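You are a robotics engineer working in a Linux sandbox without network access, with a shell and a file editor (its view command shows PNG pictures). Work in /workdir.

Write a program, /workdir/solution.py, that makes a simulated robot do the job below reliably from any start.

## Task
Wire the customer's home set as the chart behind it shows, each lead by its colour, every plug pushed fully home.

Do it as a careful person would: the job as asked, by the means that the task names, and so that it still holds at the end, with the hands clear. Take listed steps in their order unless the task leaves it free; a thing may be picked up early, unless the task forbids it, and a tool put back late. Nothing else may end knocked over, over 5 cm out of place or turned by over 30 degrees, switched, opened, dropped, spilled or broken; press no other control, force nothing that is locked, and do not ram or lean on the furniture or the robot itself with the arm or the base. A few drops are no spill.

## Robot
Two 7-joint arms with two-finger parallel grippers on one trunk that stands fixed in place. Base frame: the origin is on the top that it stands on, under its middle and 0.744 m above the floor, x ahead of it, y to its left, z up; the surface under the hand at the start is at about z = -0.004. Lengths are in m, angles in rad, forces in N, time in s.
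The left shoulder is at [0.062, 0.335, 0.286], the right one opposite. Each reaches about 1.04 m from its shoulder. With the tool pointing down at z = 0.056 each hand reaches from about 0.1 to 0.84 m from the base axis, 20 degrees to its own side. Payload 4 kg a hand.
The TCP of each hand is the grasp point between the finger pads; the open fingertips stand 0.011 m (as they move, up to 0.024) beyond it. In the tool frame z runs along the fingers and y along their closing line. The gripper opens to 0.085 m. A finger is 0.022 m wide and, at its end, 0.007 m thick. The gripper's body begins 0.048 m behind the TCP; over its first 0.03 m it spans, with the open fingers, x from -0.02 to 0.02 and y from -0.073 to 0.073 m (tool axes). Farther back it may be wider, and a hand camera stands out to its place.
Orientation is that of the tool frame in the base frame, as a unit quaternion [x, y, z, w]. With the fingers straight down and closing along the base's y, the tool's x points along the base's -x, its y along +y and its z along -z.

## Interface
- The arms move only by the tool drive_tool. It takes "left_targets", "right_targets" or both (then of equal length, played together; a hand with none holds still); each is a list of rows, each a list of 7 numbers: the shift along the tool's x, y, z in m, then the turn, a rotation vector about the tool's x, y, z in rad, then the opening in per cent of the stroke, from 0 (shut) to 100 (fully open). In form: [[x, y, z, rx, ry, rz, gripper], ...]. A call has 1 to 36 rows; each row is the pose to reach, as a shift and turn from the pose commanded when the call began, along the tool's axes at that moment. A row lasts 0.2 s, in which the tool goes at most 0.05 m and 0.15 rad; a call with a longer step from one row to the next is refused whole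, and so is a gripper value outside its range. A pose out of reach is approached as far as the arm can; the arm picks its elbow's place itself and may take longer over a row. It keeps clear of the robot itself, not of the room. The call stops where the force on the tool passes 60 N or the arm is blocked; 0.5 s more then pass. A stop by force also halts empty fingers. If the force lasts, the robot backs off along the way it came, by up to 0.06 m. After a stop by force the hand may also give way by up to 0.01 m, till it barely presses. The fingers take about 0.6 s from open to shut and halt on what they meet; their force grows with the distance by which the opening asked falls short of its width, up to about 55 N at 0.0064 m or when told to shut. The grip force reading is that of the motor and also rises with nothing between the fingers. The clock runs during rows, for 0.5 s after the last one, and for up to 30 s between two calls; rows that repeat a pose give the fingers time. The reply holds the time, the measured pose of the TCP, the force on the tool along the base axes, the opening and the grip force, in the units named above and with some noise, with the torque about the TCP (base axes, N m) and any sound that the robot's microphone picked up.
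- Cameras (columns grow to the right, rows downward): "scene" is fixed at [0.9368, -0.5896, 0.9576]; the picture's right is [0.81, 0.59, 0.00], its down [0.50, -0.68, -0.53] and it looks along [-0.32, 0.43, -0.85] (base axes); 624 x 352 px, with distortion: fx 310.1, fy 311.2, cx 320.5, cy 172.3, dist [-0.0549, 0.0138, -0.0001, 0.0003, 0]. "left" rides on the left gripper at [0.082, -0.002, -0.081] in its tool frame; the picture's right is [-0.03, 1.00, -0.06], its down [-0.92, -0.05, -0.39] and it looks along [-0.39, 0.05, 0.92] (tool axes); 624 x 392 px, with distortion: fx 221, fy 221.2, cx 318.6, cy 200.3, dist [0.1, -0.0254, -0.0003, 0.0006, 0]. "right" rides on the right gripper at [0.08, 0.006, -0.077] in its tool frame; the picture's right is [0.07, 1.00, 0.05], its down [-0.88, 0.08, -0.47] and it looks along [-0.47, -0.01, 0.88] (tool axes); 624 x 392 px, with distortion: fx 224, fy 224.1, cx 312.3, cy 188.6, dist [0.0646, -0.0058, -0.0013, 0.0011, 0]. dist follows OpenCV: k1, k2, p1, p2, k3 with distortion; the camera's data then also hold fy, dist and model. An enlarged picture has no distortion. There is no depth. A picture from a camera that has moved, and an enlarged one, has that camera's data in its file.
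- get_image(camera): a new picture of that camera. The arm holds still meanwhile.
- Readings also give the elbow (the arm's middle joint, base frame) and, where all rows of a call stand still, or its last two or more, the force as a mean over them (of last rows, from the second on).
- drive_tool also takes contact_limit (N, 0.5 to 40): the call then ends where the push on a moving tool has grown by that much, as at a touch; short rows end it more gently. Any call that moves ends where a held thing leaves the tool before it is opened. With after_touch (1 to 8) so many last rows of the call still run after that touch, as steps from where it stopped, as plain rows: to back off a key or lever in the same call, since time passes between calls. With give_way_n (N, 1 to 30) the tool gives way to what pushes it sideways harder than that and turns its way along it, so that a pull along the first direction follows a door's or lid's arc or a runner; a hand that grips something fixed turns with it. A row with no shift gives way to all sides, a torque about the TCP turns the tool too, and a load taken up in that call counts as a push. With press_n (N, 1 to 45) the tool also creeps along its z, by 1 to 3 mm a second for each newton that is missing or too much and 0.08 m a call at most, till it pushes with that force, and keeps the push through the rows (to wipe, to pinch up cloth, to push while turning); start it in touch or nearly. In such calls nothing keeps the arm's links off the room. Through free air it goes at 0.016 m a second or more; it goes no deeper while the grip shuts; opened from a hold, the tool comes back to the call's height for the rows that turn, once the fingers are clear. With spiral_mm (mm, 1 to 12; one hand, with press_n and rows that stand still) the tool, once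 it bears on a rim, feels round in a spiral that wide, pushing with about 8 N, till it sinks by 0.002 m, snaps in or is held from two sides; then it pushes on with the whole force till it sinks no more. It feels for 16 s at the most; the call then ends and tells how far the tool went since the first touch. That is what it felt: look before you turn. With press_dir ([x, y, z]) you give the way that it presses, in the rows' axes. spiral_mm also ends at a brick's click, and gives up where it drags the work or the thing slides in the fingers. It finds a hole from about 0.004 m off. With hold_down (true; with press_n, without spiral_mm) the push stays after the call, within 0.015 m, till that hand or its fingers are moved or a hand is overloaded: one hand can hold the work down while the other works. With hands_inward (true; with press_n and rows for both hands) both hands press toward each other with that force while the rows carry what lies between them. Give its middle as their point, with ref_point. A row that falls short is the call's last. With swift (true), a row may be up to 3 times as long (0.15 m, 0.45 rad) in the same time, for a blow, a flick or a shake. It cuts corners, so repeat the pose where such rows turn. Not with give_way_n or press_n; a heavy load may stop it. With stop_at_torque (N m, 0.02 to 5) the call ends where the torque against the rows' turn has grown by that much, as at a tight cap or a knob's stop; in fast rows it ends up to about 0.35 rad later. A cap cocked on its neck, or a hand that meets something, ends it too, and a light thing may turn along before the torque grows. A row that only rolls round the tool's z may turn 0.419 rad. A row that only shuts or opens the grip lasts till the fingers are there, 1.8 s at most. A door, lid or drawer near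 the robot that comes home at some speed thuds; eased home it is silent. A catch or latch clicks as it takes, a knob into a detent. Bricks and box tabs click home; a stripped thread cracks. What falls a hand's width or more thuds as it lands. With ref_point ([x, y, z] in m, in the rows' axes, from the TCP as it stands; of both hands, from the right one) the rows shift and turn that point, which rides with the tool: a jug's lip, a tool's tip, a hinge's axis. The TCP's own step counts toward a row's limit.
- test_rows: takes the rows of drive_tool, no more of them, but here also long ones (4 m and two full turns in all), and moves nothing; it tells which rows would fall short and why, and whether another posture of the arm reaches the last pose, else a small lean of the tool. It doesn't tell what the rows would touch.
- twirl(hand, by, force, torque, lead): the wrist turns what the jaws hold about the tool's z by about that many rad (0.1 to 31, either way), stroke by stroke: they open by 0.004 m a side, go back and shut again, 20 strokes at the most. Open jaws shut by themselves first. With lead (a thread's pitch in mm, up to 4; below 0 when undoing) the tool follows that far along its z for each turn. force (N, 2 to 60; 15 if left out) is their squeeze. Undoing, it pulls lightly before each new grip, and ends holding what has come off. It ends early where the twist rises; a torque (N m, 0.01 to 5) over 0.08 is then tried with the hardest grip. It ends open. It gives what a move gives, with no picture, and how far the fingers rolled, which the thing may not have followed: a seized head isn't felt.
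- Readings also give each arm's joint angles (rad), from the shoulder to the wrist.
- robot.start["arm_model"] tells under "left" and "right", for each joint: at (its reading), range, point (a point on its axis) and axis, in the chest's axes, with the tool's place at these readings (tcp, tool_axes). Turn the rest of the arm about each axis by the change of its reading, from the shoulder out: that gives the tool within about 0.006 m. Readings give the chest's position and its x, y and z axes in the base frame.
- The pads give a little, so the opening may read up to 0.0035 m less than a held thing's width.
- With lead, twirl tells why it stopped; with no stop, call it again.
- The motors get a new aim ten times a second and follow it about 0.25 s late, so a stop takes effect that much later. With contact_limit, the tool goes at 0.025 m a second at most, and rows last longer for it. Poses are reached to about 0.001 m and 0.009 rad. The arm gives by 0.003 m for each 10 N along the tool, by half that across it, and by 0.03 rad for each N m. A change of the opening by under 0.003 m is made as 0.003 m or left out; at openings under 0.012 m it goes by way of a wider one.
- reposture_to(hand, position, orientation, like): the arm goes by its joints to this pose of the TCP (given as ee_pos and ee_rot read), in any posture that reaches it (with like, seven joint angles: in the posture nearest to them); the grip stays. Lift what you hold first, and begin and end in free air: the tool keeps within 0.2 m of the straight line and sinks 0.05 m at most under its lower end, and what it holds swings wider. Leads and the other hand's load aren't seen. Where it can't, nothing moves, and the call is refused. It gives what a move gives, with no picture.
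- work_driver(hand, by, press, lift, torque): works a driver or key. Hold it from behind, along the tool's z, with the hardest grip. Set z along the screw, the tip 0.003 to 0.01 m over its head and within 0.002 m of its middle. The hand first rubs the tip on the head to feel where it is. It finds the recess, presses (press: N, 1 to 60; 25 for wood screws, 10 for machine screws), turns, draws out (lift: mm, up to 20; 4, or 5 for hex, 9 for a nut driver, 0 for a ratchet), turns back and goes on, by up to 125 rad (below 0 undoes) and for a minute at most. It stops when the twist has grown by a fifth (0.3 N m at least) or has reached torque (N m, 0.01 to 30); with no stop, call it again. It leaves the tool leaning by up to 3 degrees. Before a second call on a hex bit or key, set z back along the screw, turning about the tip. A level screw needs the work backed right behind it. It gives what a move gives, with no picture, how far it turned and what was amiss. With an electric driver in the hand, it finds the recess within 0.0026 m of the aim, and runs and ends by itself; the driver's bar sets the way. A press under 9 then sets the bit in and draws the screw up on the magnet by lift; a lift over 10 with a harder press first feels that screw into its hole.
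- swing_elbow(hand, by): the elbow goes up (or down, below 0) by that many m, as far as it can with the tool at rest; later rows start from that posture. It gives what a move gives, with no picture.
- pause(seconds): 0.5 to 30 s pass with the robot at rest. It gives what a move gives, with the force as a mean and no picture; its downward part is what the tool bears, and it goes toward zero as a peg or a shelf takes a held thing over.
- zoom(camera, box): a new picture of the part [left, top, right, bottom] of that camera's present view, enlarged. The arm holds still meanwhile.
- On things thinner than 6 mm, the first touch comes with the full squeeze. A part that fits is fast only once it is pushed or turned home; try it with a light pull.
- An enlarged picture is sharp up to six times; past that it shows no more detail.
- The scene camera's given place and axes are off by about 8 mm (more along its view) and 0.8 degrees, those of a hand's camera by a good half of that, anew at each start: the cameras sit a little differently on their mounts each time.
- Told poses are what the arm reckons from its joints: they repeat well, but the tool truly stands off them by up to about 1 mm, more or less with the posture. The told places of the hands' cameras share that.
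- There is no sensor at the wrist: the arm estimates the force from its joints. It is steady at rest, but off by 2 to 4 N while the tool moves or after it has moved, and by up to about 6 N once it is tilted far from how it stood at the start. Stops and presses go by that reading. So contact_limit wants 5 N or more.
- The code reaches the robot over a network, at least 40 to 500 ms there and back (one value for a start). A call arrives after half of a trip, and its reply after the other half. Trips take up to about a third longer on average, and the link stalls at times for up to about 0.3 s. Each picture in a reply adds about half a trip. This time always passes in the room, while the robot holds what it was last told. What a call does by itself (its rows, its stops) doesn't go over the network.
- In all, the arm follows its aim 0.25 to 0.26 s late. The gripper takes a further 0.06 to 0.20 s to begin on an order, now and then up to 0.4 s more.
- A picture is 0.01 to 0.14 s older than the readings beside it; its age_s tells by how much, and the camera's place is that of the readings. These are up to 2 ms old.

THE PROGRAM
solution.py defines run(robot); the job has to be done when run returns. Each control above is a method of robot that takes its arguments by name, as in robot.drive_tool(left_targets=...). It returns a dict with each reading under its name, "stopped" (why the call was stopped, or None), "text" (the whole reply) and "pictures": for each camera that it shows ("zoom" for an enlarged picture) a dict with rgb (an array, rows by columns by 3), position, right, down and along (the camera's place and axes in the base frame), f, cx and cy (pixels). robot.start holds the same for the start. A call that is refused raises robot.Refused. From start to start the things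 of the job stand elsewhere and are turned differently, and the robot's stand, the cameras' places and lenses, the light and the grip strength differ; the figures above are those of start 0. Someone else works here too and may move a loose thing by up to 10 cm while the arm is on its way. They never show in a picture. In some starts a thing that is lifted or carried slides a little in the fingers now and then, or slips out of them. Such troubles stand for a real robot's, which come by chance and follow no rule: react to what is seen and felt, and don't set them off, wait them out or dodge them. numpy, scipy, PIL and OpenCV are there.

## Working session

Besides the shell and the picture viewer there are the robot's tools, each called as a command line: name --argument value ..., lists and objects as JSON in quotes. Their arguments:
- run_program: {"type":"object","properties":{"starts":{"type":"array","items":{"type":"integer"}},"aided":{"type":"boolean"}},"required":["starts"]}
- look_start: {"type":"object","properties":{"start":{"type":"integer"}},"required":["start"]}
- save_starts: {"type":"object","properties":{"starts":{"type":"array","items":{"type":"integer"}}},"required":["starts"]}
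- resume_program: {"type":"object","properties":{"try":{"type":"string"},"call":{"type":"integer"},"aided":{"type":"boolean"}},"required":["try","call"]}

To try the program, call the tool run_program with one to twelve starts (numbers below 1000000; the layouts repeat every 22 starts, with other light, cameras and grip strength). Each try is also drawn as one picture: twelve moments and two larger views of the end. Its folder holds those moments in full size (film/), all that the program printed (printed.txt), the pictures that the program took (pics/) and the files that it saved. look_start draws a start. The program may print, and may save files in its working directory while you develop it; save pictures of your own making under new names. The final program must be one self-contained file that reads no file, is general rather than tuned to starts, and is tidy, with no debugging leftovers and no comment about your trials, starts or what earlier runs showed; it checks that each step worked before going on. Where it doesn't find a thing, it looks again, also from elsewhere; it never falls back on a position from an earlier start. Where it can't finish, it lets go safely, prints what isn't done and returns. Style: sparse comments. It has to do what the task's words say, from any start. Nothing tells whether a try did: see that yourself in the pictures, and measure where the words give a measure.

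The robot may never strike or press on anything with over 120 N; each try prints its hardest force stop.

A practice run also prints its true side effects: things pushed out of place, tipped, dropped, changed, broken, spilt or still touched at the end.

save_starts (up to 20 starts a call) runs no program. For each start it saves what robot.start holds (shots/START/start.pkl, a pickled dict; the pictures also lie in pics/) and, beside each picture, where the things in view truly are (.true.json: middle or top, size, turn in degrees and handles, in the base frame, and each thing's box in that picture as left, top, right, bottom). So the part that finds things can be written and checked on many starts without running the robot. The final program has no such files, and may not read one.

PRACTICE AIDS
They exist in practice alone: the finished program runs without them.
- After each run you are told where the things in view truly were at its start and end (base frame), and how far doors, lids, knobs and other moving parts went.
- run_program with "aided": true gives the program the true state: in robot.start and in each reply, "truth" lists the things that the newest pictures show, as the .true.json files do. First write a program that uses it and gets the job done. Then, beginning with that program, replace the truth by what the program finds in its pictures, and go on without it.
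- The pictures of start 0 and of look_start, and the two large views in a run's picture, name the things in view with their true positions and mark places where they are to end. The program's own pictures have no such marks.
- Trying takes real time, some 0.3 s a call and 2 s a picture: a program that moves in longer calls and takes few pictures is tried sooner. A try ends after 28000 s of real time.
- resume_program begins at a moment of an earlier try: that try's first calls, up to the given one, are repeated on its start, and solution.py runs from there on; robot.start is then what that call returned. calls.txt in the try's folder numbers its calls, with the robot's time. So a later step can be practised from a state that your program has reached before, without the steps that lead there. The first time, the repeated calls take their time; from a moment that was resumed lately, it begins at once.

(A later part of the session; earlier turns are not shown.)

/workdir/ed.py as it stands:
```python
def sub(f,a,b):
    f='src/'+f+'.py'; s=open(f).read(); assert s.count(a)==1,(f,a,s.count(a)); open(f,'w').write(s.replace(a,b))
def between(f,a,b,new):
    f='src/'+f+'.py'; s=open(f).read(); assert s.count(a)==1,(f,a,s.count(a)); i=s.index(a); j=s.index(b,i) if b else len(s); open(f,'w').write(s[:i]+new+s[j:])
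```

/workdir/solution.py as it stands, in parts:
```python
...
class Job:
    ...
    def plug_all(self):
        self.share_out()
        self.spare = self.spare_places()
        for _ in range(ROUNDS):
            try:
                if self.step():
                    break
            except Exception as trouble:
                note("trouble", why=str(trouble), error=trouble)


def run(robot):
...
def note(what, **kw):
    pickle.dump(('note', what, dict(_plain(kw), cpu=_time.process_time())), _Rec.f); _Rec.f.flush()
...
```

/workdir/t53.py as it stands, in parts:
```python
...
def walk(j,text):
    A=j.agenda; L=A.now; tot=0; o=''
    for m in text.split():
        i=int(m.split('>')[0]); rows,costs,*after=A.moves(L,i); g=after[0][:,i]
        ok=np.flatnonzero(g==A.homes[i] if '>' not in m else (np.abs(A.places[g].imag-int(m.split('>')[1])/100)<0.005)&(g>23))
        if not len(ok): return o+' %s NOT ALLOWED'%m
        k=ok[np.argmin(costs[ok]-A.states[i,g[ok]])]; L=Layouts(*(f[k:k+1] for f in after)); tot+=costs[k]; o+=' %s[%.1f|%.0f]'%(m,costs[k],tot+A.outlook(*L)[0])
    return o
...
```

```bash
cd /workdir && cat src/f_plug.py src/g_lead.py
```

```text
# Plugs. A plug's origin is the middle of its body's front; its x runs back towards the cable.

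@dataclass(frozen=True)
class Kind:
    socket: str
    body: tuple
    nose: tuple
    boot: float = 0.009

    @functools.cache
    def parts(self):
        """Point clouds whose hulls are the body, the boot and the nose."""
        ring = np.array([(0, np.cos(a), np.sin(a)) for a in (np.arange(16) + 0.5) * np.pi / 8])

        def section(x, width, height, rounding):
            if self.socket == "round":
                width, rounding = height, height / 2
            return [x, 0, 0] + ring * rounding + np.sign(ring) * ([0, width / 2, height / 2] - np.r_[rounding])

        (length, width, height), (reach, *nose) = self.body, self.nose
        cut = 0.0003 if self.socket == "round" else 0.0008
        body = [section(x, width - less, height - less, 0.0012)
                for x, less in ((0, 2 * cut), (cut, 0), (length - cut, 0), (length, 2 * cut))]
        boot = [section(length + x, d, d, d / 2) for x, d in ((0, 0.0088), (self.boot, 0.0057))]
        tip = [section(x, nose[0], nose[1] - less, 0.0002)
               for x, less in ((0, 0), (0.002 - reach, 0), (-reach, 0.003))]
        return np.vstack(body), np.vstack(boot), np.vstack(tip)


NETWORK = Kind("square", (0.027, 0.0146, 0.0128), (0.0115, 0.0115, 0.008))
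KINDS = {"black": Kind("round", (0.027, 0.0115, 0.0115), (0.009, 0.005, 0.005)),
         "white": Kind("flat", (0.027, 0.0202, 0.0116), (0.009, 0.0135, 0.005)),
         "green": NETWORK, "blue": NETWORK, "red": NETWORK, "yellow": NETWORK}


@dataclass(eq=False)
class Plug:
    colour: str
    state: np.ndarray  # x, y, z, heading, pitch, roll, scale
    score: float = 0.0

    @property
    def kind(self):
        return KINDS[self.colour]

    @property
    def heading(self):
        return wrap(self.state[3])

    @property
    def axes(self):
        return Rotation.from_euler("ZYX", self.state[3:6]).as_matrix()

    @property
    def middle(self):
        return self.place([self.kind.body[0] / 2, 0, 0])

    @property
    def tail(self):
        return self.place([self.kind.body[0] + self.kind.boot, 0, 0])

    @property
    def on_side(self):
        return np.cos(2 * self.state[5]) < 0

    @property
    def lowest(self):
        return self.place(np.vstack(self.kind.parts()))[:, 2].min()

    def place(self, points):
        return self.state[:3] + self.state[6] * np.asarray(points) @ self.axes.T

    def flipped(self):
        return Plug(self.colour, np.r_[self.place([self.kind.body[0], 0, 0]), self.heading + np.pi, 0, 0, 1])

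    def turned(self, pitch, roll):
        plug = Plug(self.colour, np.r_[self.state[:4], pitch, roll, 1])
        plug.state[:3] += self.middle - plug.middle
        return plug

    def settle(self, table, eye):
        """Lays a plug that was seen all but on the table right on it."""
        self.state[5] = wrap(2 * self.state[5]) / 2 * (self.kind.socket != "round")
        self.state[4:6] *= np.abs(self.state[4:6]) > (0.06, 0.1)
        if self.lowest - table < 0.0025:
            ray = self.middle - eye
            self.state[:3] -= ray * (self.lowest - table) / ray[2]

    def mask(self, view, grow=0.0):
        mask = np.zeros(view.rgb.shape[:2], np.uint8)
        for part in self.kind.parts():
            outline = cv2.convexHull(np.int32(np.round(view.project(self.place(part)))))
            cv2.fillConvexPoly(mask, outline, 1)
        pixels = int(grow * view.f / np.linalg.norm(self.middle - view.eye))
        return cv2.dilate(mask, cv2.getStructuringElement(cv2.MORPH_ELLIPSE, (2 * pixels + 1,) * 2)) > 0


def over(values, limit, softness):
    return np.clip((values - limit) / softness + 0.5, 0, 1)


def tint(difference):
    """Lightness, hue in degrees and strength of a difference of log colours."""
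    red, green, blue = np.moveaxis(difference, -1, 0)
    a, b = (red - green) / np.sqrt(2), (red + green - 2 * blue) / np.sqrt(6)
    return (red + green + blue) / 3, np.degrees(np.arctan2(b, a)), np.hypot(a, b)


def colour_cast(views, bench):
    """The log colour of white to a camera, judged by the lightest of the devices' tops."""
    patch = grid(0.022 * UP, bench.normal, np.arange(-0.02, -0.005, 0.001), bench.along, np.arange(-0.012, 0.012, 0.001))
    tops = np.vstack([socket.centre + patch for socket in bench.sockets])
    seen = np.vstack([view.sample(tops, view.unhidden()).reshape(-1, 3) for view in views])
    lightest = np.log(seen[seen.sum(1) >= np.nanpercentile(seen.sum(1), 80)] + 10)
    return np.median(lightest - lightest[:, 1:2], 0)


def colour_maps(view, bench):
    """For each lead's colour, how much each pixel shows it, judged against the table nearby."""
    if view.colours is None:
        height, width = view.rgb.shape[:2]
        ground, hidden = view.ground(bench.table), view.hand_mask()
        depth = (ground - view.eye) @ view.axes[:, 2]
        bare = bench.holds(ground) & ~hidden
        bare = bare if bare.sum() > 500 else ~hidden
        table = np.where(bare[..., None], view.rgb, np.median(view.rgb[bare], 0)).astype(np.uint8)
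        shrink = min(31 * np.median(depth) / (0.08 * view.f), 1.0)
        table = cv2.resize(table, None, fx=shrink, fy=shrink, interpolation=cv2.INTER_NEAREST)
        table = cv2.medianBlur(cv2.copyMakeBorder(table, *[15] * 4, cv2.BORDER_REFLECT), 31)
        table = np.log(cv2.resize(np.float32(table[15:-15, 15:-15]), (width, height)) + 10) - view.cast
        smooth = np.log(cv2.GaussianBlur(np.float32(view.rgb), (0, 0), 0.7) + 10) - view.cast
        light, hue, strength = tint(smooth - table)
        vivid, warm = strength + 0.25 * np.minimum(light, 0), strength * np.cos(np.radians(hue - 35))
        _, own_hue, own_strength = tint(smooth)
        reddish = over(57 + 10 * np.minimum(own_strength, 1), own_hue, 6)
        # Strong light washes out the leads as it does the table.
        contrast = np.interp(np.exp(table.mean(2)), (200, 248), (1, 0.22))
        yellow = np.array([1, 1, -2]) / np.sqrt(6)
        sallow = over(smooth @ yellow + 0.25 * np.clip(light + 0.15, -0.6, 0),
                      np.clip(-0.8 * table @ yellow, 0.03 + 0.02 * contrast, 0.11), 0.03)
        neutral = warm / tint(table)[2].clip(0.1, 0.25)

        def band(low, high, least):
            return over(hue, low, 6) * over(high, hue, 6) * over(vivid / (0.55 + 0.45 * contrast), least, least / 2)

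        maps = {"red": band(-10, 66, 0.34) * reddish, "green": band(89, 175, 0.13), "blue": band(-150, -80, 0.14),
                "yellow": band(40, 89, 0.1 - 0.3 * np.clip(light, -0.3, 0)) * sallow * (1 - reddish)}
        plain = np.clip(1 - sum(maps.values()), 0, 1)
        maps["black"] = plain * over(0.5 * neutral - light, 0.75, 0.3) * over(-light, 0.25, 0.2)
        sheen = np.maximum(light, light / contrast)
        maps["white"] = plain * over(warm / contrast + 0.4 * sheen, 0.085, 0.06) * over(light, -0.2, 0.2)
        maps["glare"] = plain * over(sheen, 0.08, 0.06)
        view.colours = {colour: np.float32(np.where(hidden, np.nan, shown)) for colour, shown in maps.items()}
    return view.colours


CELL = 0.0015


def plug_template(kind, heading):
    offsets = CELL * np.mgrid[-24:25, -24:25]
    x = offsets[0] * np.cos(heading) + offsets[1] * np.sin(heading)
    y = np.abs(offsets[1] * np.cos(heading) - offsets[0] * np.sin(heading))
    end, side = kind.body[0] / 2, kind.body[1] / 2
    zones = [(0.8, -end, end, -1, side), (0.2, end, end + 0.016, -1, 0.002),
             (-0.3, end + 0.002, end + 0.014, 0.005, side + 0.004),
             (-0.3, -end - 0.02, -end - 0.001, -1, 0.004), (-0.25, -end, end, side + 0.002, side + 0.007)]
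    template = 0
    for weight, x0, x1, y0, y1 in zones:
        zone = over(x, x0, CELL) * over(x1, x, CELL) * over(y, y0, CELL) * over(y1, y, CELL)
        template = template + weight * zone / zone.sum()
    return np.float32(template)


def guess_plugs(views, bench, colour, plans):
    """Rough poses of the loose plugs of a colour on a stack of level grids, best first."""
    shown = []
    for view in views:
        image = colour_maps(view, bench)[colour].copy()
        for plug in bench.plugged():
            image[plug.mask(view, 0.003)] = 0
        shown.append([view.sample(plan, image) for plan in plans])
    shown = (np.nansum(shown, 0) / np.maximum(np.isfinite(shown).sum(0), len(views) * 0.67).round()) ** len(views)
    shown = np.float32(shown * bench.holds(plans, 0.003))
    if shown.sum() < 30:
        return []
    headings = np.radians(np.arange(-180, 180, 10))
    templates = [plug_template(KINDS[colour], heading) for heading in headings]
    scores = np.array([[cv2.filter2D(layer, -1, template, borderType=cv2.BORDER_CONSTANT) for layer in shown]
                       for template in templates]) * bench.holds(plans)
    best = scores == ndimage.maximum_filter(scores, (7, 5, 5, 5), mode=("wrap", *3 * ["constant"]))
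    guesses = []
    for k, *at in sorted(np.argwhere(best & (scores > 0.5 - 0.08 * len(views))), key=lambda at: -scores[tuple(at)]):
        guesses.append(bench.lying(colour, plans[tuple(at)], bench.heading + headings[k]))
        guesses[-1].state[2] = plans[tuple(at)][2]
    return guesses


def find_plugs(view, bench, colour):
    """The plugs of a colour that a picture shows lying on the table, best first."""
    plan = grid(bench.point(0, bench.local(view.eye)[1], KINDS[colour].body[2] / 2), bench.normal,
                np.arange(-0.045, 0.31, CELL), bench.along, np.arange(-0.3, 0.3, CELL))
    return distinct([fit_plug(guess, [view], bench, LYING) for guess in guess_plugs([view], bench, colour, plan[None])[:8]])


def locate_plug(rough, views, bench):
    """The exact pose of a plug in close views, at whatever height and on whichever side it rests."""
    span = np.arange(-0.075, 0.075, CELL)
    plans = np.array([grid(rough.middle + rise * UP, bench.normal, span, bench.along, span)
                      for rise in np.arange(0, 0.045, 0.004)])

    def near(plug):
        rise = plug.middle[2] - rough.middle[2]
        return np.linalg.norm((plug.middle - rough.middle)[:2]) < (0.011 if rough.score else 0.05) + 0.6 * rise

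    def best(guesses, leeway):
        fits = [fit_plug(guess, views, bench, leeway) for guess in guesses]
        return max(fits, key=lambda plug: plug.score * (plug.lowest > bench.table - 0.005))

    plug = best([rough, rough.flipped(), *[*filter(near, guess_plugs(views, bench, rough.colour, plans))][:4]], ANYHOW)
    rolls = (0,) if plug.kind.socket == "round" else (0, -0.8, 0.8, np.pi / 2)
    tumbled = best([plug.turned(0, roll) for roll in rolls] + [plug.turned(-0.4, 0), plug.turned(0.4, 0)], TUMBLED)
    return tumbled if tumbled.score > 1.08 * plug.score else plug


def distinct(plugs):
    kept = []
    for plug in sorted(plugs, key=lambda plug: -plug.score):
        if plug.score > LEAST_SCORE and all(np.linalg.norm(plug.middle - other.middle) > 0.0105
                                            for other in kept):
            kept.append(plug)
    return kept


def outline(plug, view):
    """Points on a plug's outline in its own axes, their normals in the picture, and their part."""
    parts = plug.kind.parts()
    pixels = [np.float32(view.project(plug.place(part))) for part in parts]
    rims = [cv2.convexHull(p, returnPoints=False)[:, 0] for p in pixels]
    from_behind = (view.eye - plug.state[:3]) @ plug.axes[:, 0] > -0.01
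    spacing = max(0.0009 * view.f / np.linalg.norm(plug.middle - view.eye), 1.0)
    found = []
    for number, covers in enumerate(([1] if from_behind else [1, 2], [0], [0])):
        loop = np.r_[rims[number], rims[number][0]]
        sides = np.diff(pixels[number][loop], axis=0)
        run = np.r_[0, np.cumsum(np.linalg.norm(sides, axis=1))]
        at = np.arange(0, run[-1], spacing)
        points = np.transpose([np.interp(at, run, c) for c in parts[number][loop].T])
        normals = unit(sides)[np.searchsorted(run, at, "right") - 1, ::-1] * [1, -1]
        seen = np.ones(len(at), bool)
        for other in covers:
            rim = pixels[other][rims[other]]
            outward = unit(np.roll(rim, -1, 0) - rim)[:, ::-1] * [1, -1]
            beyond = view.project(plug.place(points)) @ outward.T - (rim * outward).sum(1)
            seen &= beyond.max(1) > spacing
        found.append((points[seen], normals[seen], np.full(seen.sum(), number)))
    return [np.concatenate(column) for column in zip(*found)]


def edge_evidence(plug, view, bench, offsets):
    """How much the picture looks like the plug's edge at these offsets from its outline."""
    points, normals, part = outline(plug, view)
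    pixels = view.project(plug.place(points))
    per_metre = view.f / ((plug.middle - view.eye) @ view.axes[:, 2])
    lines = np.float32(pixels[:, None] + normals[:, None] * offsets[:, None] * per_metre)
    shown, rgb = (cv2.remap(image, lines, None, cv2.INTER_LINEAR, borderValue=(np.nan,) * 4)
                  for image in (colour_maps(view, bench)[plug.colour], view.unhidden()))

    def step(values, blur):
        sigma = max(blur, 0.8 / per_metre) / (offsets[1] - offsets[0])
        slope = ndimage.gaussian_filter1d(values, sigma, 1, order=1, mode="nearest", truncate=2.5)
        return np.nan_to_num(2.5 * sigma * slope)

    contrast = np.linalg.norm(step(np.sqrt(rgb / 255), 0.00015), axis=2)
    contrast /= contrast + 0.06
    falls = np.clip(-step(shown, 0.0004), -0.3, 1)
    evidence = np.where(part[:, None] < 2, contrast * (0.6 + falls), 0.8 * contrast)
    nudged = [view.project(Plug(plug.colour, plug.state + d).place(points)) for d in 1e-5 * np.eye(7)]
    motion = ((nudged - pixels) * normals).sum(2).T / (1e-5 * per_metre)
    seen = np.isfinite(shown[:, len(offsets) // 2])
    return evidence[seen], motion[seen]


LYING = (0.01, 0.01, 0.0002, 0.3, 0.01, 0.01, 0.02)
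ANYHOW = (0.01, 0.01, 0.002, 0.3, 0.08, 0.15, 0.03)
TUMBLED = (0.01, 0.01, 0.005, 0.3, 0.3, 0.5, 0.02)
GUIDED = (0.004, 0.002, 0.0002, 0.03, 0.01, 0.01, 0.005)
LEAST_SCORE = 0.4


def fit_plug(plug, views, bench, leeway, reach=0.004):
    """Moves a plug's model onto its outline in the pictures, and scores the match."""
    start, plug = plug.state, Plug(plug.colour, plug.state.copy())
    stiffness = np.diag(1 / np.square(leeway))
    for spread in np.geomspace(reach / 2, 0.00025, 6):
        offsets = np.arange(-1, 1.01, 0.04) * (0.001 + 2 * spread)
        evidence, motion = map(np.vstack, zip(*(edge_evidence(plug, v, bench, offsets) for v in views)))
        if len(evidence) < 10:
            return plug
        change = np.zeros(7)
        for _ in range(6):
            near = np.exp(-0.5 * ((offsets - (motion @ change)[:, None]) / spread) ** 2)
            votes = evidence ** 4 * near / (near.sum(1, keepdims=True) + 1e-9)
            total = votes.sum(1) + 1e-12
            weights = total / (total + 0.02) / (0.0006 + spread) ** 2
            pull = motion.T @ (weights * (votes @ offsets) / total) + stiffness @ (start - plug.state)
            change = np.linalg.solve(motion.T * weights @ motion + stiffness, pull)
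        plug.state += change
    length, width, _ = plug.kind.body
    inside = plug.place(grid(0, np.eye(3)[0], np.linspace(0.1, 0.9, 12) * length,
                             np.eye(3)[1], np.linspace(-0.38, 0.38, 6) * width))
    filled, glare = (np.array([view.sample(inside, colour_maps(view, bench)[colour]) for view in views])
                     for colour in (plug.colour, "glare"))
    filled = np.maximum(filled, 0.6 * glare)
    plug.score = (evidence * near).max(1).mean() * np.nansum(filled) / max(np.isfinite(filled).sum(), 36)
    return plug


# Leads. A place on the table is a complex number: distance from the devices + i * distance along the row.

CABLE, CABLE_LENGTH, STRIDE = 0.004, 0.375, 0.005


def nearest_view(views, plugs):
    middle = np.mean([plug.place([0.1, 0, 0]) for plug in plugs], 0)
    return min(views, key=lambda view: np.linalg.norm(view.eye - middle))


def apparent(view, bench, point):
    return bench.place(on_level(view.eye, point, bench.table + CABLE / 2))


def follow_cable(view, bench, plug, mate=None):
    """Beam search for the apparent places of a cable, from a plug's tail to its mate's."""
    def outlet(plug):
        tail = apparent(view, bench, plug.tail)
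        return tail, STRIDE * np.exp(1j * np.angle(tail - apparent(view, bench, plug.middle)))

    maps = colour_maps(view, bench)
    likely = np.maximum(cv2.GaussianBlur(maps[plug.colour], (0, 0), 1.2), 0.55 * np.max([maps[c] for c in COLOURS], 0))
    (start, way), (goal, back) = outlet(plug), outlet(mate or plug)
    paths, costs, best = np.array([[start - way, start]]), np.zeros(1), (np.inf, None)
    bends = np.linspace(-0.6, 0.6, 11)
    for left in np.arange(CABLE_LENGTH, -0.05, -STRIDE):
        ways = np.outer(paths[:, -1] - paths[:, -2], np.exp(1j * bends))
        ends = paths[:, -1:] + ways
        seen = view.sample(bench.spot(ends, CABLE / 2), likely)
        seen = np.where(np.isfinite(seen) & (ends.real > -0.01), seen, 0.55)
        costs, ends, ways = (costs[:, None] + 0.8 - seen + 2 * bends ** 2).ravel(), ends.ravel(), ways.ravel()
        short, askew = np.abs([ends - goal, ways + back]) * bool(mate)
        order = np.argsort(costs + 300 * np.maximum(short - left - 0.03, 0))
        cells = np.round(ends / 0.004) + np.pi * np.round(np.angle(ways) / 0.3)
        kept = order[first_of_each(cells[order])[:1000]]
        final = (costs + (left / 0.02) ** 2 + 300 * short + 400 * askew)[kept]
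        paths, costs = np.c_[paths[kept // len(bends)], ends[kept]], costs[kept]
        if final.min() < best[0]:
            best = final.min(), paths[final.argmin(), 1:]
    return best[1]


class Floor:
    """Where the leads run and how they cross.

    covers[a, b] tells that lead a lies on lead b somewhere; links[a, b] sums the signs of their
    crossings, and is beyond 1 or -1 where they are hooked into each other.
    """

    def __init__(self, bench, views, loose):
        self.bench, self.traces, self.strands = bench, {}, {}
        self.plugs = {s: loose.get(s) or bench.seated(s) for s in bench.sockets if s.filled or s in loose}
        leads = [tuple(socket for socket in self.plugs if socket.colour == colour) for colour in COLOURS]
        for lead in filter(None, leads):
            view = nearest_view(views, [self.plugs[socket] for socket in lead])
            places, heights = self.course(view, lead)
            places += (bench.place(view.eye) - places) * (heights - CABLE / 2) / bench.local(view.eye)[2]
            points = bench.spot(places, heights)
            self.strands.update(zip(lead, (points, points[::-1])))
        self.covers, self.links = np.zeros((len(leads),) * 2, bool), np.zeros((len(leads),) * 2, np.int8)
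        for a, b in itertools.combinations(np.flatnonzero([*map(len, leads)]), 2):
            first, second = (bench.place(self.strands[leads[k][0]]).imag for k in (a, b))
            if np.abs(first[:, None] - second).min() < 0.01:
                view = nearest_view(views, [self.plugs[socket] for socket in leads[a] + leads[b]])
                self.covers[a, b], self.covers[b, a], self.links[a, b] = self.relate(view, leads[a], leads[b])
        self.links += self.links.T

    def course(self, view, lead):
        """Apparent places and likely heights along a lead, from one plug's front to the other's."""
        plugs = [self.plugs[socket] for socket in lead]
        if (view, lead) not in self.traces:
            self.traces[view, lead] = follow_cable(view, self.bench, *plugs)
        first, last = ([apparent(view, self.bench, plug.place([x, 0, 0])) for x in np.arange(0, 0.034, STRIDE)]
                       for plug in plugs)
        places = np.r_[first, self.traces[view, lead], last[::-1]]
        sag = np.interp(STRIDE * np.arange(len(places)), (0.04, 0.15), (1, 0))
        rises = [self.bench.local(plug.middle)[2] - CABLE / 2 for plug in plugs]
        return places, CABLE / 2 + np.dot(rises, [sag, sag[::-1]])

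    def relate(self, view, *leads):
        """Whether the first lead lies on the second, the second on the first, and their link."""
        def extended(lead):
            # Each plug is taken as lifted and drawn straight in, so that all ends stand in one row.
            places, heights = self.course(view, lead)
            middles = self.bench.place(np.array([self.plugs[socket].middle for socket in lead]))
            inner, row = 1j * places[[0, -1]].imag - 0.1, 1j * middles.imag - 0.2
            lifted = np.maximum(heights[[0, -1]], 0.015) + 0.01 * middles.real
            return (np.r_[row[0], inner[0], places, inner[1], row[1]],
                    np.r_[lifted[[0, 0]], heights[:-1], lifted[[1, 1]]])

        (a, a_heights), (b, b_heights) = map(extended, leads)
        da, db, apart = np.diff(a)[:, None], np.diff(b), b[:-1] - a[:-1, None]
        sense = (da.conj() * db).imag + 1e-15
        on_a, on_b = (apart.conj() * db).imag / sense, (apart.conj() * da).imag / sense
        i, j = np.nonzero((np.floor(on_a) == 0) & (np.floor(on_b) == 0))
        real = (np.minimum(i, j) > 1) & (i < len(a) - 3) & (j < len(b) - 3)
        if not real.any():
            return False, False, 0
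        maps, reach = colour_maps(view, self.bench), np.linspace(-0.4, 0.4, 5)
        probes = (a[i] + on_a[i, j] * da[i, 0])[:, None] + np.c_[da[i] * reach, db[j, None] * reach]
        votes = view.sample(self.bench.spot(probes, CABLE / 2), maps[leads[0][0].colour] - maps[leads[1][0].colour])
        votes = np.where(real, np.nan_to_num(votes).mean(1), np.sign(a_heights[i] - b_heights[j]))
        on_top = votes + 0.3 * np.sign(votes[real].sum()) > 0
        return on_top[real].any(), (~on_top[real]).any(), np.sign(sense[i, j]) @ np.where(on_top, 1, -1)

    def half(self, socket):
        """The places of a socket's plug and of the half of the lead next to it."""
        return self.bench.place(np.array_split(self.strands[socket], 2)[0])

    def crowding(self, colour, places):
        return sum(hindrance(self.half(s), s.filled, places) for s in self.strands if s.colour != colour)


def hindrance(strand, plugged, places):
    """How much a plug with its half of a lead bars the fingers from a plug at each of the places."""
    strand = np.complex64(strand)[..., None]
    tall = over(0.1 if plugged else 0.04, np.abs(strand - strand[..., :1, :]), 0.03)
    return ((1.3 + 4 * tall) * over(0.018 + 0.01 * tall, np.abs(strand - np.complex64(places)), 0.024)).max(-2)
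```

```bash
cd /workdir && cat src/h_grasp.py src/i_plan.py; cat build.sh
```

```text
# Grasps

WIDEST_TURN = 2.1


def trace_cable(points, start):
    """Thins the points seen of a cable; gives each its heading and its distance along the cable from start."""
    flat = points[:, :2] @ [1, 1j]
    near = np.abs(np.unique(np.round(flat / 0.007))[:, None] * 0.007 - flat) < 0.009
    weights = near / near.sum(1, keepdims=True)
    offsets = flat - (weights @ flat)[:, None]
    moment = (weights * offsets ** 2).sum(1)
    slim = np.abs(moment) > np.maximum(0.65 * (weights * np.abs(offsets) ** 2).sum(1), 0.003 ** 2)
    nodes = np.r_[start[:2] @ [1, 1j], weights @ flat]
    gaps = np.abs(nodes[:, None] - nodes)
    distances = dijkstra(gaps + 8 * np.maximum(gaps - 0.014, 0), indices=0)[1:]
    return list(zip((weights @ points)[slim], np.angle(moment[slim]) / 2, distances[slim]))


class Relief:
    """How high the leads lie around a spot on a plug's cable, the plug itself left out."""

    PIXEL = 0.0005

    def __init__(self, bench, spot, plug, views, others):
        span = np.arange(-0.09, 0.09, self.PIXEL)
        plan = grid(np.r_[spot[:2], bench.table], np.eye(3)[1], span, np.eye(3)[0], span)
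        self.corner, self.table = plan[0, 0, :2], bench.table
        levels, unknown, seen = np.arange(CABLE / 2, 0.036, CABLE), 63, []
        for view in views:
            maps = colour_maps(view, bench)
            code = np.uint8(sum(~(maps[colour] < 0.5) << bit for bit, colour in enumerate(COLOURS)))
            code[bench.local(view.ground(bench.table))[0] < 0.003] = 0
            code[plug.mask(view, 0.001)] = unknown
            seen.append([cv2.remap(code, np.float32(view.project(plan + z * UP)), None,
                                   cv2.INTER_NEAREST, borderValue=unknown) for z in levels])
        agreed = np.bitwise_and.reduce(seen) * ((np.array(seen) != unknown).sum(0) > 1)
        support = ndimage.gaussian_filter(np.float32(agreed > 0), (0, 8, 8))
        agreed *= support >= ndimage.maximum_filter1d(support, 7, 0)
        tops = np.float32(levels + CABLE / 2)[:, None, None]
        self.heights = ndimage.grey_opening((tops * (agreed > 0)).max(0), 3)
        own = agreed >> COLOURS.index(plug.colour) & 1
        self.foreign = ndimage.grey_opening((tops * (agreed > 0) * (1 - own)).max(0), 5)
        own = (tops * own).max(0)[::2, ::2]
        self.cable = trace_cable((plan[::2, ::2] + (own[..., None] - CABLE / 2) * UP)[own > 0], spot)
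        for other in others:
            for part in map(other.place, other.kind.parts()):
                hull = cv2.convexHull(np.int32(np.round((part[:, :2] - self.corner) / self.PIXEL)))
                cover = cv2.fillConvexPoly(np.zeros_like(self.heights), hull, part[:, 2].max() - bench.table)
                self.heights, self.foreign = np.maximum([self.heights, self.foreign], cover)
        self.padded = ndimage.grey_dilation(self.heights, 5)

    def at(self, layer, points):
        cells = np.round((points[..., :2] - self.corner) / self.PIXEL).astype(int).clip(0, len(layer) - 1)
        return layer[cells[..., 1], cells[..., 0]] + self.table

    def bycatch(self, point, heading, half):
        """How surely fingers that far to each side of a point would take another lead along."""
        gap = grid(point, level(heading), np.arange(-0.014, 0.012, 0.001),
                   level(heading + np.pi / 2), np.arange(-half, half, 0.001))
        beside, above = self.at(self.foreign, gap) > point[2] - 0.004, self.at(self.heights, gap) > point[2] + 0.016
        return min(beside.sum() / 40, 1) + min(above.sum() / 40, 1)


@dataclass
class Grasp:
    pose: np.ndarray
    plug: Plug
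    width: float
    opening: float
    square: bool  # square on the body's rear, as plugging in needs it
    cost: float = 0.0

    @property
    def tip(self):
        return self.pose[:3] + finger_reach(self.width) * axes_of(self.pose)[:, 2]

    @property
    def slanting(self):
        _, across, ahead = axes_of(self.pose)[2]
        return abs(across) > 0.01 or -ahead < np.cos(0.4) or abs(self.plug.state[4]) > 0.3

    @property
    def widest(self):
        """The most that the fingers may stay open by with nothing else between them."""
        plug, (length, width, height) = self.plug, self.plug.kind.body
        if np.isclose(self.width, CABLE):
            return 0.009 if np.linalg.norm(self.tip - plug.tail) < 0.02 else 0.0048
        if abs(np.sin(self.pose[5] - plug.heading)) > 0.5:
            return np.hypot(length, width) + 0.002
        return np.hypot(width, height) if abs(np.sin(2 * plug.state[5])) > 0.5 else width + 0.0018

    def closed(self):
        """The grasp once the fingers have turned the plug square to themselves."""
        plug, across = replace(self.plug, state=self.plug.state.copy()), axes_of(self.pose)[:, 1]
        pivot = [(self.tip - plug.state[:3]) @ plug.axes[:, 0], 0, 0]
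        plug.state[3] += wrap(2 * (np.arctan2(across[0], -across[1]) - plug.heading)) / 2
        if self.square:
            side = across * np.sign(across @ plug.axes[:, 1])
            top = unit(np.cross(plug.axes[:, 0], side))
            plug.state[3:6] = Rotation.from_matrix(np.c_[np.cross(side, top), side, top]).as_euler("ZYX")
        plug.state[:3] += self.plug.place(pivot) - plug.place(pivot)
        plug.state[:3] += across * (across @ (self.pose[:3] - plug.state[:3]))
        return replace(self, plug=plug)

    def hand_for(self, goal):
        swing = goal.axes @ self.plug.axes.T
        point = goal.state[:3] + swing @ (self.pose[:3] - self.plug.state[:3])
        return pose_of(point, swing @ axes_of(self.pose))

    def plug_at(self, pose):
        swing = axes_of(pose) @ axes_of(self.pose).T
        point = pose[:3] + swing @ (self.plug.state[:3] - self.pose[:3])
        angles = Rotation.from_matrix(swing @ self.plug.axes).as_euler("ZYX")
        return Plug(self.plug.colour, np.r_[point, angles, self.plug.state[6]])


def hands_on(plugs, headings, tilt, leanings):
    """Rough poses of a hand that holds each of the plugs."""
    return [hand_pose(plug.place([0.02, 0, 0.02]) - 0.02 * tilt * level(leaning), heading, tilt, leaning)
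            for plug, heading, leaning in zip(plugs, headings, leanings)]


def plug_sites(plug):
    """Where the fingers could close: point, heading, the two lines they would press on, square, cost."""
    def flanks(start, end, width, height):
        width, height = (height, width) if plug.on_side else (width, height)
        shoulder = 0 if plug.kind.socket == "round" else height / 2 - 0.0025
        return upright.place(grid(shoulder * UP, np.eye(3)[1], width * np.array([-0.5, 0.5]),
                                  np.eye(3)[0], np.arange(start + 0.001, end, 0.002)))

    upright = plug.turned(plug.state[4], wrap(4 * plug.state[5]) / 4)
    body, nose = flanks(0, *plug.kind.body), flanks(-plug.kind.nose[0], 0, *plug.kind.nose[1:])
    for behind, cost in ((0.018, 0), (0.021, 0.03), (0.015, 0.05), (0.024, 0.2), (0.028, 0.4),
                         (0.011, 0.1), (0.004, 0.2), (-0.004, 0.5), (0.032, 0.6), (-0.013, 1.5)):
        for askew in (0, -0.3, 0.3, -0.6, 0.6, -0.85, 0.85):
            yield (plug.place([behind, 0, 0]), plug.heading + askew, body if behind > -0.01 else nose,
                   not plug.on_side and 0.014 < behind < (0.025 if askew else 0.03) and abs(askew) < 0.7,
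                   cost + abs(askew) + 0.7 * (abs(askew) > 0.7))


def cable_sites(relief, spot):
    for point, heading, distance in relief.cable:
        if 0.004 < distance < 0.06 and point[2] < spot[2] + 0.009:
            point = np.r_[point[:2], max(point[2] - CABLE, relief.table + CABLE / 2)]
            flanks = grid(point + 0.0015 * UP, level(heading + np.pi / 2), CABLE * np.array([-0.5, 0.5]),
                          level(heading), np.arange(-0.018, 0.018, 0.0005))
            for askew in (0, -0.45, 0.45, -0.8, 0.8):
                yield point, heading + askew, flanks, False, 0.5 + 5 * distance + abs(askew)


def fingertips(gap):
    """Points on the underside of the open fingers, from the middle between their tips."""
    ys = np.r_[np.linspace(-0.0015, 0.007, 7), 0.01, 0.014, 0.017] + gap / 2
    zs = np.r_[np.zeros(7), -0.008, -0.012, -0.027]
    return np.array([(x, side * y, z) for x in np.linspace(-0.011, 0.011, 13)
                     for y, z in zip(ys, zs) for side in (-1, 1)])


def possible_grasps(plug, sites, relief, whim):
    """Grasps from above, each as deep as what lies around allows."""
    pitch, roll = np.reshape(np.meshgrid((-0.2, -0.1, 0, 0.08, 0.15, 0.21, 0.26, 0.3, 0.37, 0.45, 0.55, 0.68),
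                                         (0, -0.13, 0.13, -0.27, 0.27)), (2, -1))
    solid = plug.place(np.vstack([np.linspace(part, part[::-1] * [1, 0, 0] + part * [0, 1, 1], 8).reshape(-1, 3)
                                  for part in plug.kind.parts()]))
    for point, heading, flanks, square, cost in sites:
        if abs(wrap(heading)) > WIDEST_TURN:
            heading, square = heading + np.pi, False
        tools = Rotation.from_euler("ZXY", np.c_[0 * roll + heading, roll, -pitch]).as_matrix() * [1, -1, -1]
        width = np.linalg.norm(flanks[0, 0] - flanks[1, 0])
        near = (np.vstack([solid, *flanks]) - point) @ turn(heading * UP)
        half = np.abs(near[(np.abs(near[:, :2]) < (0.0125, 0.03)).all(1), 1]).max(initial=width / 2)
        cost += whim()
        rise, cant = plug.state[4:6] * np.cos(heading - plug.heading) * (width > 0.011 and not plug.on_side)
        leaning = 1.5 * np.abs(roll) + 4 * np.maximum(np.abs(roll - cant) - 0.25, 0)
        leaning += 0.6 * np.abs(pitch - 0.06) + 3 * np.maximum(-rise - pitch - 0.25, 0)
        if plug.on_side and np.isclose(width, CABLE):
            # It is rolled flat by its cable, with the hand leaning first one way, then the other.
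            leaning -= 8 * np.abs(roll)
        for play, risk in ((0.003, 0), (0.0016, 0.15)):
            risk += 1.5 * relief.bycatch(point, heading, half + play)
            tips = fingertips(2 * (half + play)) @ tools.swapaxes(1, 2)
            drop = np.minimum(point[2] + tips[..., 2].min(1) - relief.table - 0.0004, 0.0055)
            ends = point - (drop / tools[:, 2, 2])[:, None] * tools[:, :, 2]
            tips += ends[:, None]
            lift, safe_lift = (np.maximum(relief.at(layer, tips) - tips[..., 2], 0).max(1)
                               for layer in (relief.heights, relief.padded))
            lift = np.where(safe_lift < 0.005, safe_lift, lift)
            ends[:, 2] += lift
            on_pad = (flanks - ends[:, None, None]) @ tools[:, None]
            between = np.abs(on_pad[..., 0]) < 0.0105
            bite = np.sort(-on_pad[..., 2] * between)[..., -3].min(1)
            depth, covered = drop - lift, between[:, 0].sum(1)
            costs = cost + risk + 30 * lift + 0.6 * np.minimum((safe_lift - lift) / 0.006, 1)
            costs += np.clip(1 - bite / 0.004, 0, 1) + leaning
            points = ends - finger_reach(width) * tools[:, :, 2]
            for i in np.flatnonzero((bite > 0.001) & (np.abs(roll) * half < 0.0028)):
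                firm = square and depth[i] > (0.002 if covered[i] > 5 else 0.004)
                yield Grasp(pose_of(points[i], tools[i]), plug, width, 2 * (half + play), firm, costs[i])


# The order of the moves

AWKWARD, READY, PLUGGED = range(3)
TANGLE, BEAM = 8, 1200

# Each field has a first axis that counts layouts; spots tells for each plug the number of its place.
Layouts = collections.namedtuple("Layouts", "spots covers links")


def between(places, starts, goals):
    """Which of the places lie between a start and its goal, along the row."""
    return (places - goals[:, None]).imag * (places - np.reshape(starts, (-1, 1))).imag < 0


def likely_halves(end, mates):
    """The course of a lead's half from one end, for each place of its other end."""
    angles, half = np.linspace(-0.08, 1.8, 24), (mates[:, None] - end) / 2
    bulge = 0.9 * np.sqrt(np.maximum((0.52 * CABLE_LENGTH) ** 2 - np.abs(half) ** 2, 0.002))
    return end + half * (1 - np.cos(angles)) + bulge * np.sin(angles)


def hooks(links):
    return np.maximum(np.abs(links) - 1, 0)


def promising(spent, ahead):
    """Orders layouts by their likely cost, with those that have got furthest mixed in."""
    cheap, far = (np.argsort(np.argsort(weight * spent + ahead)) for weight in (1, 0.2))
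    return np.argsort(np.minimum(cheap, 6 * far))


class Agenda:
    """Orders the moves so that no lead gets twisted, taut, hooked into another or laid on a loose plug.

    The places are where the plugs are now, their homes, and spare ones. states[i, p] tells how plug i
    would lie at place p, and ways[p, q] that one arm gets from place p to place q.
    """

    def __init__(self, sockets, floor, places, states, ways, remote, fatigue):
        self.places, self.states, self.ways, self.remote, self.fatigue = places, states, ways, remote, fatigue
        self.numbers = numbers = np.arange(len(sockets))
        self.homes = numbers + len(sockets)
        self.leads = np.array([COLOURS.index(socket.colour) for socket in sockets])
        self.mates = ((self.leads == self.leads[:, None]) & (numbers != numbers[:, None])).argmax(1)
        self.sides = np.sign(numbers - self.mates)
        self.bars = np.array([hindrance(likely_halves(place, places), plugged, places)
                              for place, plugged in zip(places, states.max(0) == PLUGGED)])
        self.flanks = places.imag + 0.02 * self.sides[:, None]
        for i, (socket, side) in enumerate(zip(sockets, self.sides)):
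            if socket in floor.strands:
                self.bars[i, self.mates[i]] = hindrance(floor.half(socket), socket.filled, places)
                self.flanks[i, i] = side * (side * floor.half(socket).imag).max()
        self.now = Layouts(np.uint8(numbers[None]), floor.covers[None], (floor.links * (hooks(floor.links) > 0))[None])

    def strain(self, i, span, loose_ends):
        """What it costs if plug i comes to lie that far from its mate."""
        return (TANGLE * over(0.025, span.imag * self.sides[i], 0.04) + 30 * np.maximum(np.abs(span) - 0.24, 0)
                + 4 * np.maximum(np.abs(span.imag) - 0.13, 0) * loose_ends)

    def barred(self, spots, i, at):
        return self.bars[spots, spots[:, self.mates], at[:, None]] * (self.leads != self.leads[i])

    def moves(self, layouts, i):
        """Each move of plug i: the layout that it starts from, its cost, and the layout that it leaves."""
        mate, lead, state, lanes = self.mates[i], self.leads[i], self.states[i], self.places.imag
        here, home = lanes[:, None], lanes[self.homes[i]]
        allowed = np.abs(lanes - (here + home) / 2) < np.abs(here - home) / 2 + 0.11
        allowed &= (np.arange(len(lanes)) > self.homes[-1]) & self.ways.any(1)
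        allowed &= (state[:, None] < PLUGGED) & ((np.abs(lanes - here) > 0.025) | (state[:, None] == AWKWARD))
        allowed[:, self.homes[i]] = state == READY
        rows, goals = np.nonzero(allowed[layouts.spots[:, i]])
        spots, covers, links = after = Layouts(*(field[rows] for field in layouts))
        places, loose = self.places[spots], self.states[self.numbers, spots] < PLUGGED
        goal, staging, others = self.places[goals], state[goals] < PLUGGED, self.leads != lead

        waiting = np.interp(self.places.real, (0.1, 0.16, 0.2), (0, 0.1, 0.6))[layouts.spots].sum(1)
        costs = 1 + (waiting + 0.5 * hooks(layouts.links).sum((1, 2)))[rows]
        costs += self.barred(spots, i, spots[:, i]).sum(1) + staging * (self.barred(spots, i, goals).sum(1) + self.fatigue[i])
        costs += self.strain(i, goal - places[:, mate], 1 * staging + loose[:, mate])
        costs += TANGLE * (staging & ~self.ways[spots[:, i], goals])

        crossed = between(places, places[:, i], goal) & others
        turns = (crossed * self.sides) @ (self.leads[:, None] == np.arange(len(COLOURS)))
        hooked = hooks(links[:, lead])
        link = links[:, lead] + (hooked > 0) * turns * self.sides[i] * np.sign(goal.imag - places[:, i].imag)[:, None]
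        eased, beneath = hooks(link) < hooked, covers[:, :, lead] | (hooked > 0)
        costs += (crossed * (TANGLE * (beneath & ~eased)[:, self.leads] + 0.2 * ~loose)).sum(1)
        costs += np.abs(goal - places[:, i]) * (1.5 * (beneath[:, self.leads] & loose).sum(1) + 15 * hooks(link).sum(1))

        inside = (self.flanks[self.numbers, spots] - goal[:, None].imag) * self.sides > -0.01
        inside &= inside[:, self.mates] & others
        untouched = (spots[:, [i, mate]] == [i, mate]).all(1) & loose[:, mate]
        towing = 3 * (inside & beneath[:, self.leads]).any(1) + 2 * ~staging
        costs += untouched * (TANGLE * self.remote[i] + towing * self.remote[mate])

        covered = inside & ~beneath[:, self.leads] | crossed
        covers[:, lead, self.leads] |= covered | covered[:, self.mates]
        covers[:, lead] &= ~eased
        covers[:, :, lead] |= eased
        links[:, lead] = links[:, :, lead] = link * (hooks(link) > 0)
        spots[:, i] = goals
        return rows, costs, *after

    def outlook(self, spots, covers, links):
        """A guess at what finishing from each layout costs."""
        lanes, states = self.places.imag[spots], self.states[self.numbers, spots]
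        costs = (1.1 * (PLUGGED - states) + 6 * np.abs(lanes - self.places.imag[self.homes])).sum(1)
        costs += 2 * hooks(links).sum((1, 2))
        plugged = states == PLUGGED
        for i in self.numbers:
            barred = self.barred(spots, i, spots[:, i])
            costs += ~plugged[:, i] * np.where(plugged, barred, np.minimum(barred, 0.4)).sum(1)
        for i, j in itertools.combinations(self.numbers, 2):
            up, down = covers[:, self.leads[i], self.leads[j]], covers[:, self.leads[j], self.leads[i]]
            costs += (lanes[:, i] > lanes[:, j]) * (0.2 + TANGLE * ((up | plugged[:, j]) & (down | plugged[:, i])))
        return costs

    def plan(self, reluctance):
        """Beam search to the end of the job; each move is the number of a plug and that of a place."""
        layouts, spent, plans, best = self.now, np.zeros(1), [[]], (np.inf, None)
        while len(spent) and len(plans[0]) < 45:
            found = []
            for i in self.numbers:
                rows, costs, *after = self.moves(layouts, i)
                costs += spent[rows] + (0 if plans[0] else reluctance[i])
                ahead = self.outlook(*after)
                good = promising(costs, ahead)[:4 * BEAM]
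                found.append([field[good] for field in (ahead, costs, rows, np.full(len(rows), i), *after)])
            ahead, spent, rows, moved, spots, covers, links = map(np.concatenate, zip(*found))
            lanes, states = self.places.imag[spots], self.states[self.numbers, spots]
            kinds = np.c_[states, lanes.argsort(1), np.searchsorted(self.places.imag[self.homes], lanes), links.sum(1)]
            order = promising(spent, ahead)
            kept = order[first_of_each(kinds[order] @ np.sqrt(np.pi + np.arange(kinds.shape[1])))[:BEAM]]
            plans = {k: plans[rows[k]] + [(moved[k], spots[k, moved[k]])] for k in kept}
            to_do = (PLUGGED - states[kept]).sum(1)
            best = min([best, *((spent[k], plans[k]) for k in kept[to_do == 0])])
            kept = kept[(to_do > 0) & (spent[kept] + to_do < best[0])]
            layouts, spent, plans = Layouts(spots[kept], covers[kept], links[kept]), spent[kept], [plans[k] for k in kept]
        self.cost = best[0]  # dev
        return best[1] or plans[0]


#!/bin/bash
# build.sh [devfile...] : core.py = the real program; solution.py = core + dev wrappers
cd /workdir; cat src/[a-z]_*.py > core.py; cat core.py "$@" > solution.py; python3 -c "import solution"
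```

```bash
cd /workdir && python - <<'E'
from ed import *
sub('j_job','''                note("trouble", why=str(trouble), error=trouble)
''','''                note("trouble", why=str(trouble), error=trouble)
                print(f"A step did not work and is planned anew: {trouble}.")
''')
E
cat > final.py <<'E'
import glob,re,ast
parts=[]
for f in sorted(glob.glob('src/[a-z]_*.py')):
    lines=[l.rstrip() for l in open(f) if not re.match(r'\s*note\(',l) and not l.rstrip().endswith('# dev')]
    parts.append('\n'.join(lines).strip('\n'))
text='\n\n\n'.join(parts)+'\n'
open('solution.py','w').write(text)
tree=ast.parse(text)
names={n.id for n in ast.walk(tree) if isinstance(n,ast.Name) and isinstance(n.ctx,ast.Load)}|{n.attr for n in ast.walk(tree) if isinstance(n,ast.Attribute) and isinstance(n.ctx,ast.Load)}
for n in ast.walk(tree):
    if isinstance(n,(ast.FunctionDef,ast.ClassDef)) and n.name not in names and n.name not in('run','__init__'): print('unused def',n.name)
    if isinstance(n,(ast.Import,ast.ImportFrom)):
        for a in n.names:
            if (a.asname or a.name) not in names: print('unused import',a.name)
    if isinstance(n,ast.Attribute) and isinstance(n.ctx,ast.Store) and n.attr not in names: print('unused attr',n.attr)
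    if isinstance(n,ast.FunctionDef):
        loads={m.id for m in ast.walk(n) if isinstance(m,ast.Name) and isinstance(m.ctx,ast.Load)}
        for m in ast.walk(n):
            if isinstance(m,ast.Name) and isinstance(m.ctx,ast.Store) and m.id not in loads and m.id!='_': print('unused local',n.name,m.id)
        for a in n.args.args:
            if a.arg not in loads and a.arg!='self': print('unused arg',n.name,a.arg)
for n in tree.body:
    if isinstance(n,ast.Assign):
        for m in ast.walk(n.targets[0]):
            if isinstance(m,ast.Name) and m.id not in names: print('unused const',m.id)
for i,l in enumerate(text.split('\n'),1):
    if len(l)>120: print(i,len(l),l.strip())
print(len(text.split('\n')),'lines')
E
python final.py; python -c "import solution"; grep -n "note\|# dev\|truth\|open(\|print(" solution.py; grep -n "#" solution.py
```

```text
unused import linear_sum_assignment
unused local socket_blobs count
722 121 return Plug(colour, np.r_[(middle - level(heading) * length / 2)[:2], self.table + height / 2, heading, 0, 0, 1])
838 121 patch = grid(0.022 * UP, bench.normal, np.arange(-0.02, -0.005, 0.001), bench.along, np.arange(-0.012, 0.012, 0.001))
930 124 return distinct([fit_plug(guess, [view], bench, LYING) for guess in guess_plugs([view], bench, colour, plan[None])[:8]])
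1444 126 costs += self.barred(spots, i, spots[:, i]).sum(1) + staging * (self.barred(spots, i, goals).sum(1) + self.fatigue[i])
1504 122 layouts, spent, plans = Layouts(spots[kept], covers[kept], links[kept]), spent[kept], [plans[k] for k in kept]
1772 121 outs = [np.where(self.handiness(arm, dummies(out + 0.01 + served)) > 4, out, 0.035) for out in (0.05, 0.065)]
1793 124 states = np.c_[np.diag(np.where(loose, ready, PLUGGED)), PLUGGED * np.eye(len(sockets), dtype=int), fills.T @ takes]
1869 125 lowest = min(max(laid.lowest, held.tip[2] - 0.012), (hand_points(round(grasp.width + 0.008, 3)) @ axes[2]).min())
1880 129 cost += 3 * max(-laid.state[4] - 0.25, 0) + over(0.025, np.linalg.norm(goals[-1].middle - plug.middle), 0.02)
1979 127 socket.tugged |= socket.filled and abs(bench.local(socket.centre)[1] - bench.local(arm.pose[:3])[1]) < 0.15
2159 lines
2142:                print(f"A step did not work and is planned anew: {trouble}.")
2150:        print(f"The set is not wired: {trouble}.")
2158:                print(f"Not done: the {socket.colour} plug is not home in socket {number}.")
27:# Geometry. A pose is [x, y, z, lean about x, lean about y, heading]; at zero the fingers point
28:# down and the hand's camera is on the far side.
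118:# Cameras
191:    # In mm from the tip of a pad's inner face; the first three run round its light flank.
252:# Arms
258:# Upper arm (0), forearm (1) and wrist (2) as bent tubes: share of the length, outward bend, radius.
264:WASHED_OUT = 224  # a picture as bright as this is taken again
265:OVERLAP = 0.12  # how far an arm works beyond the robot's middle
411:            # The wrist's motors limit a push; it is strongest where two of them share the load.
508:# The partition and its chart
594:# Sockets
598:COUNTER = 0.19  # room between the first socket and the counter beside the table
728:# Plugs. A plug's origin is the middle of its body's front; its x runs back towards the cable.
766:    state: np.ndarray  # x, y, z, heading, pitch, roll, scale
863:        # Strong light washes out the leads as it does the table.
1046:# Leads. A place on the table is a complex number: distance from the devices + i * distance along the row.
1128:            # Each plug is taken as lifted and drawn straight in, so that all ends stand in one row.
1166:# Grasps
1236:    square: bool  # square on the body's rear, as plugging in needs it
1343:            # It is rolled flat by its cable, with the hand leaning first one way, then the other.
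1367:# The order of the moves
1372:# Each field has a first axis that counts layouts; spots tells for each plug the number of its place.
1508:# The job
1515:PATIENCE = 3  # moves of one plug, after which less handy ways are tried
1527:    # Getting about
1602:    # Finding things
1727:    # Planning
1903:    # Handling
```

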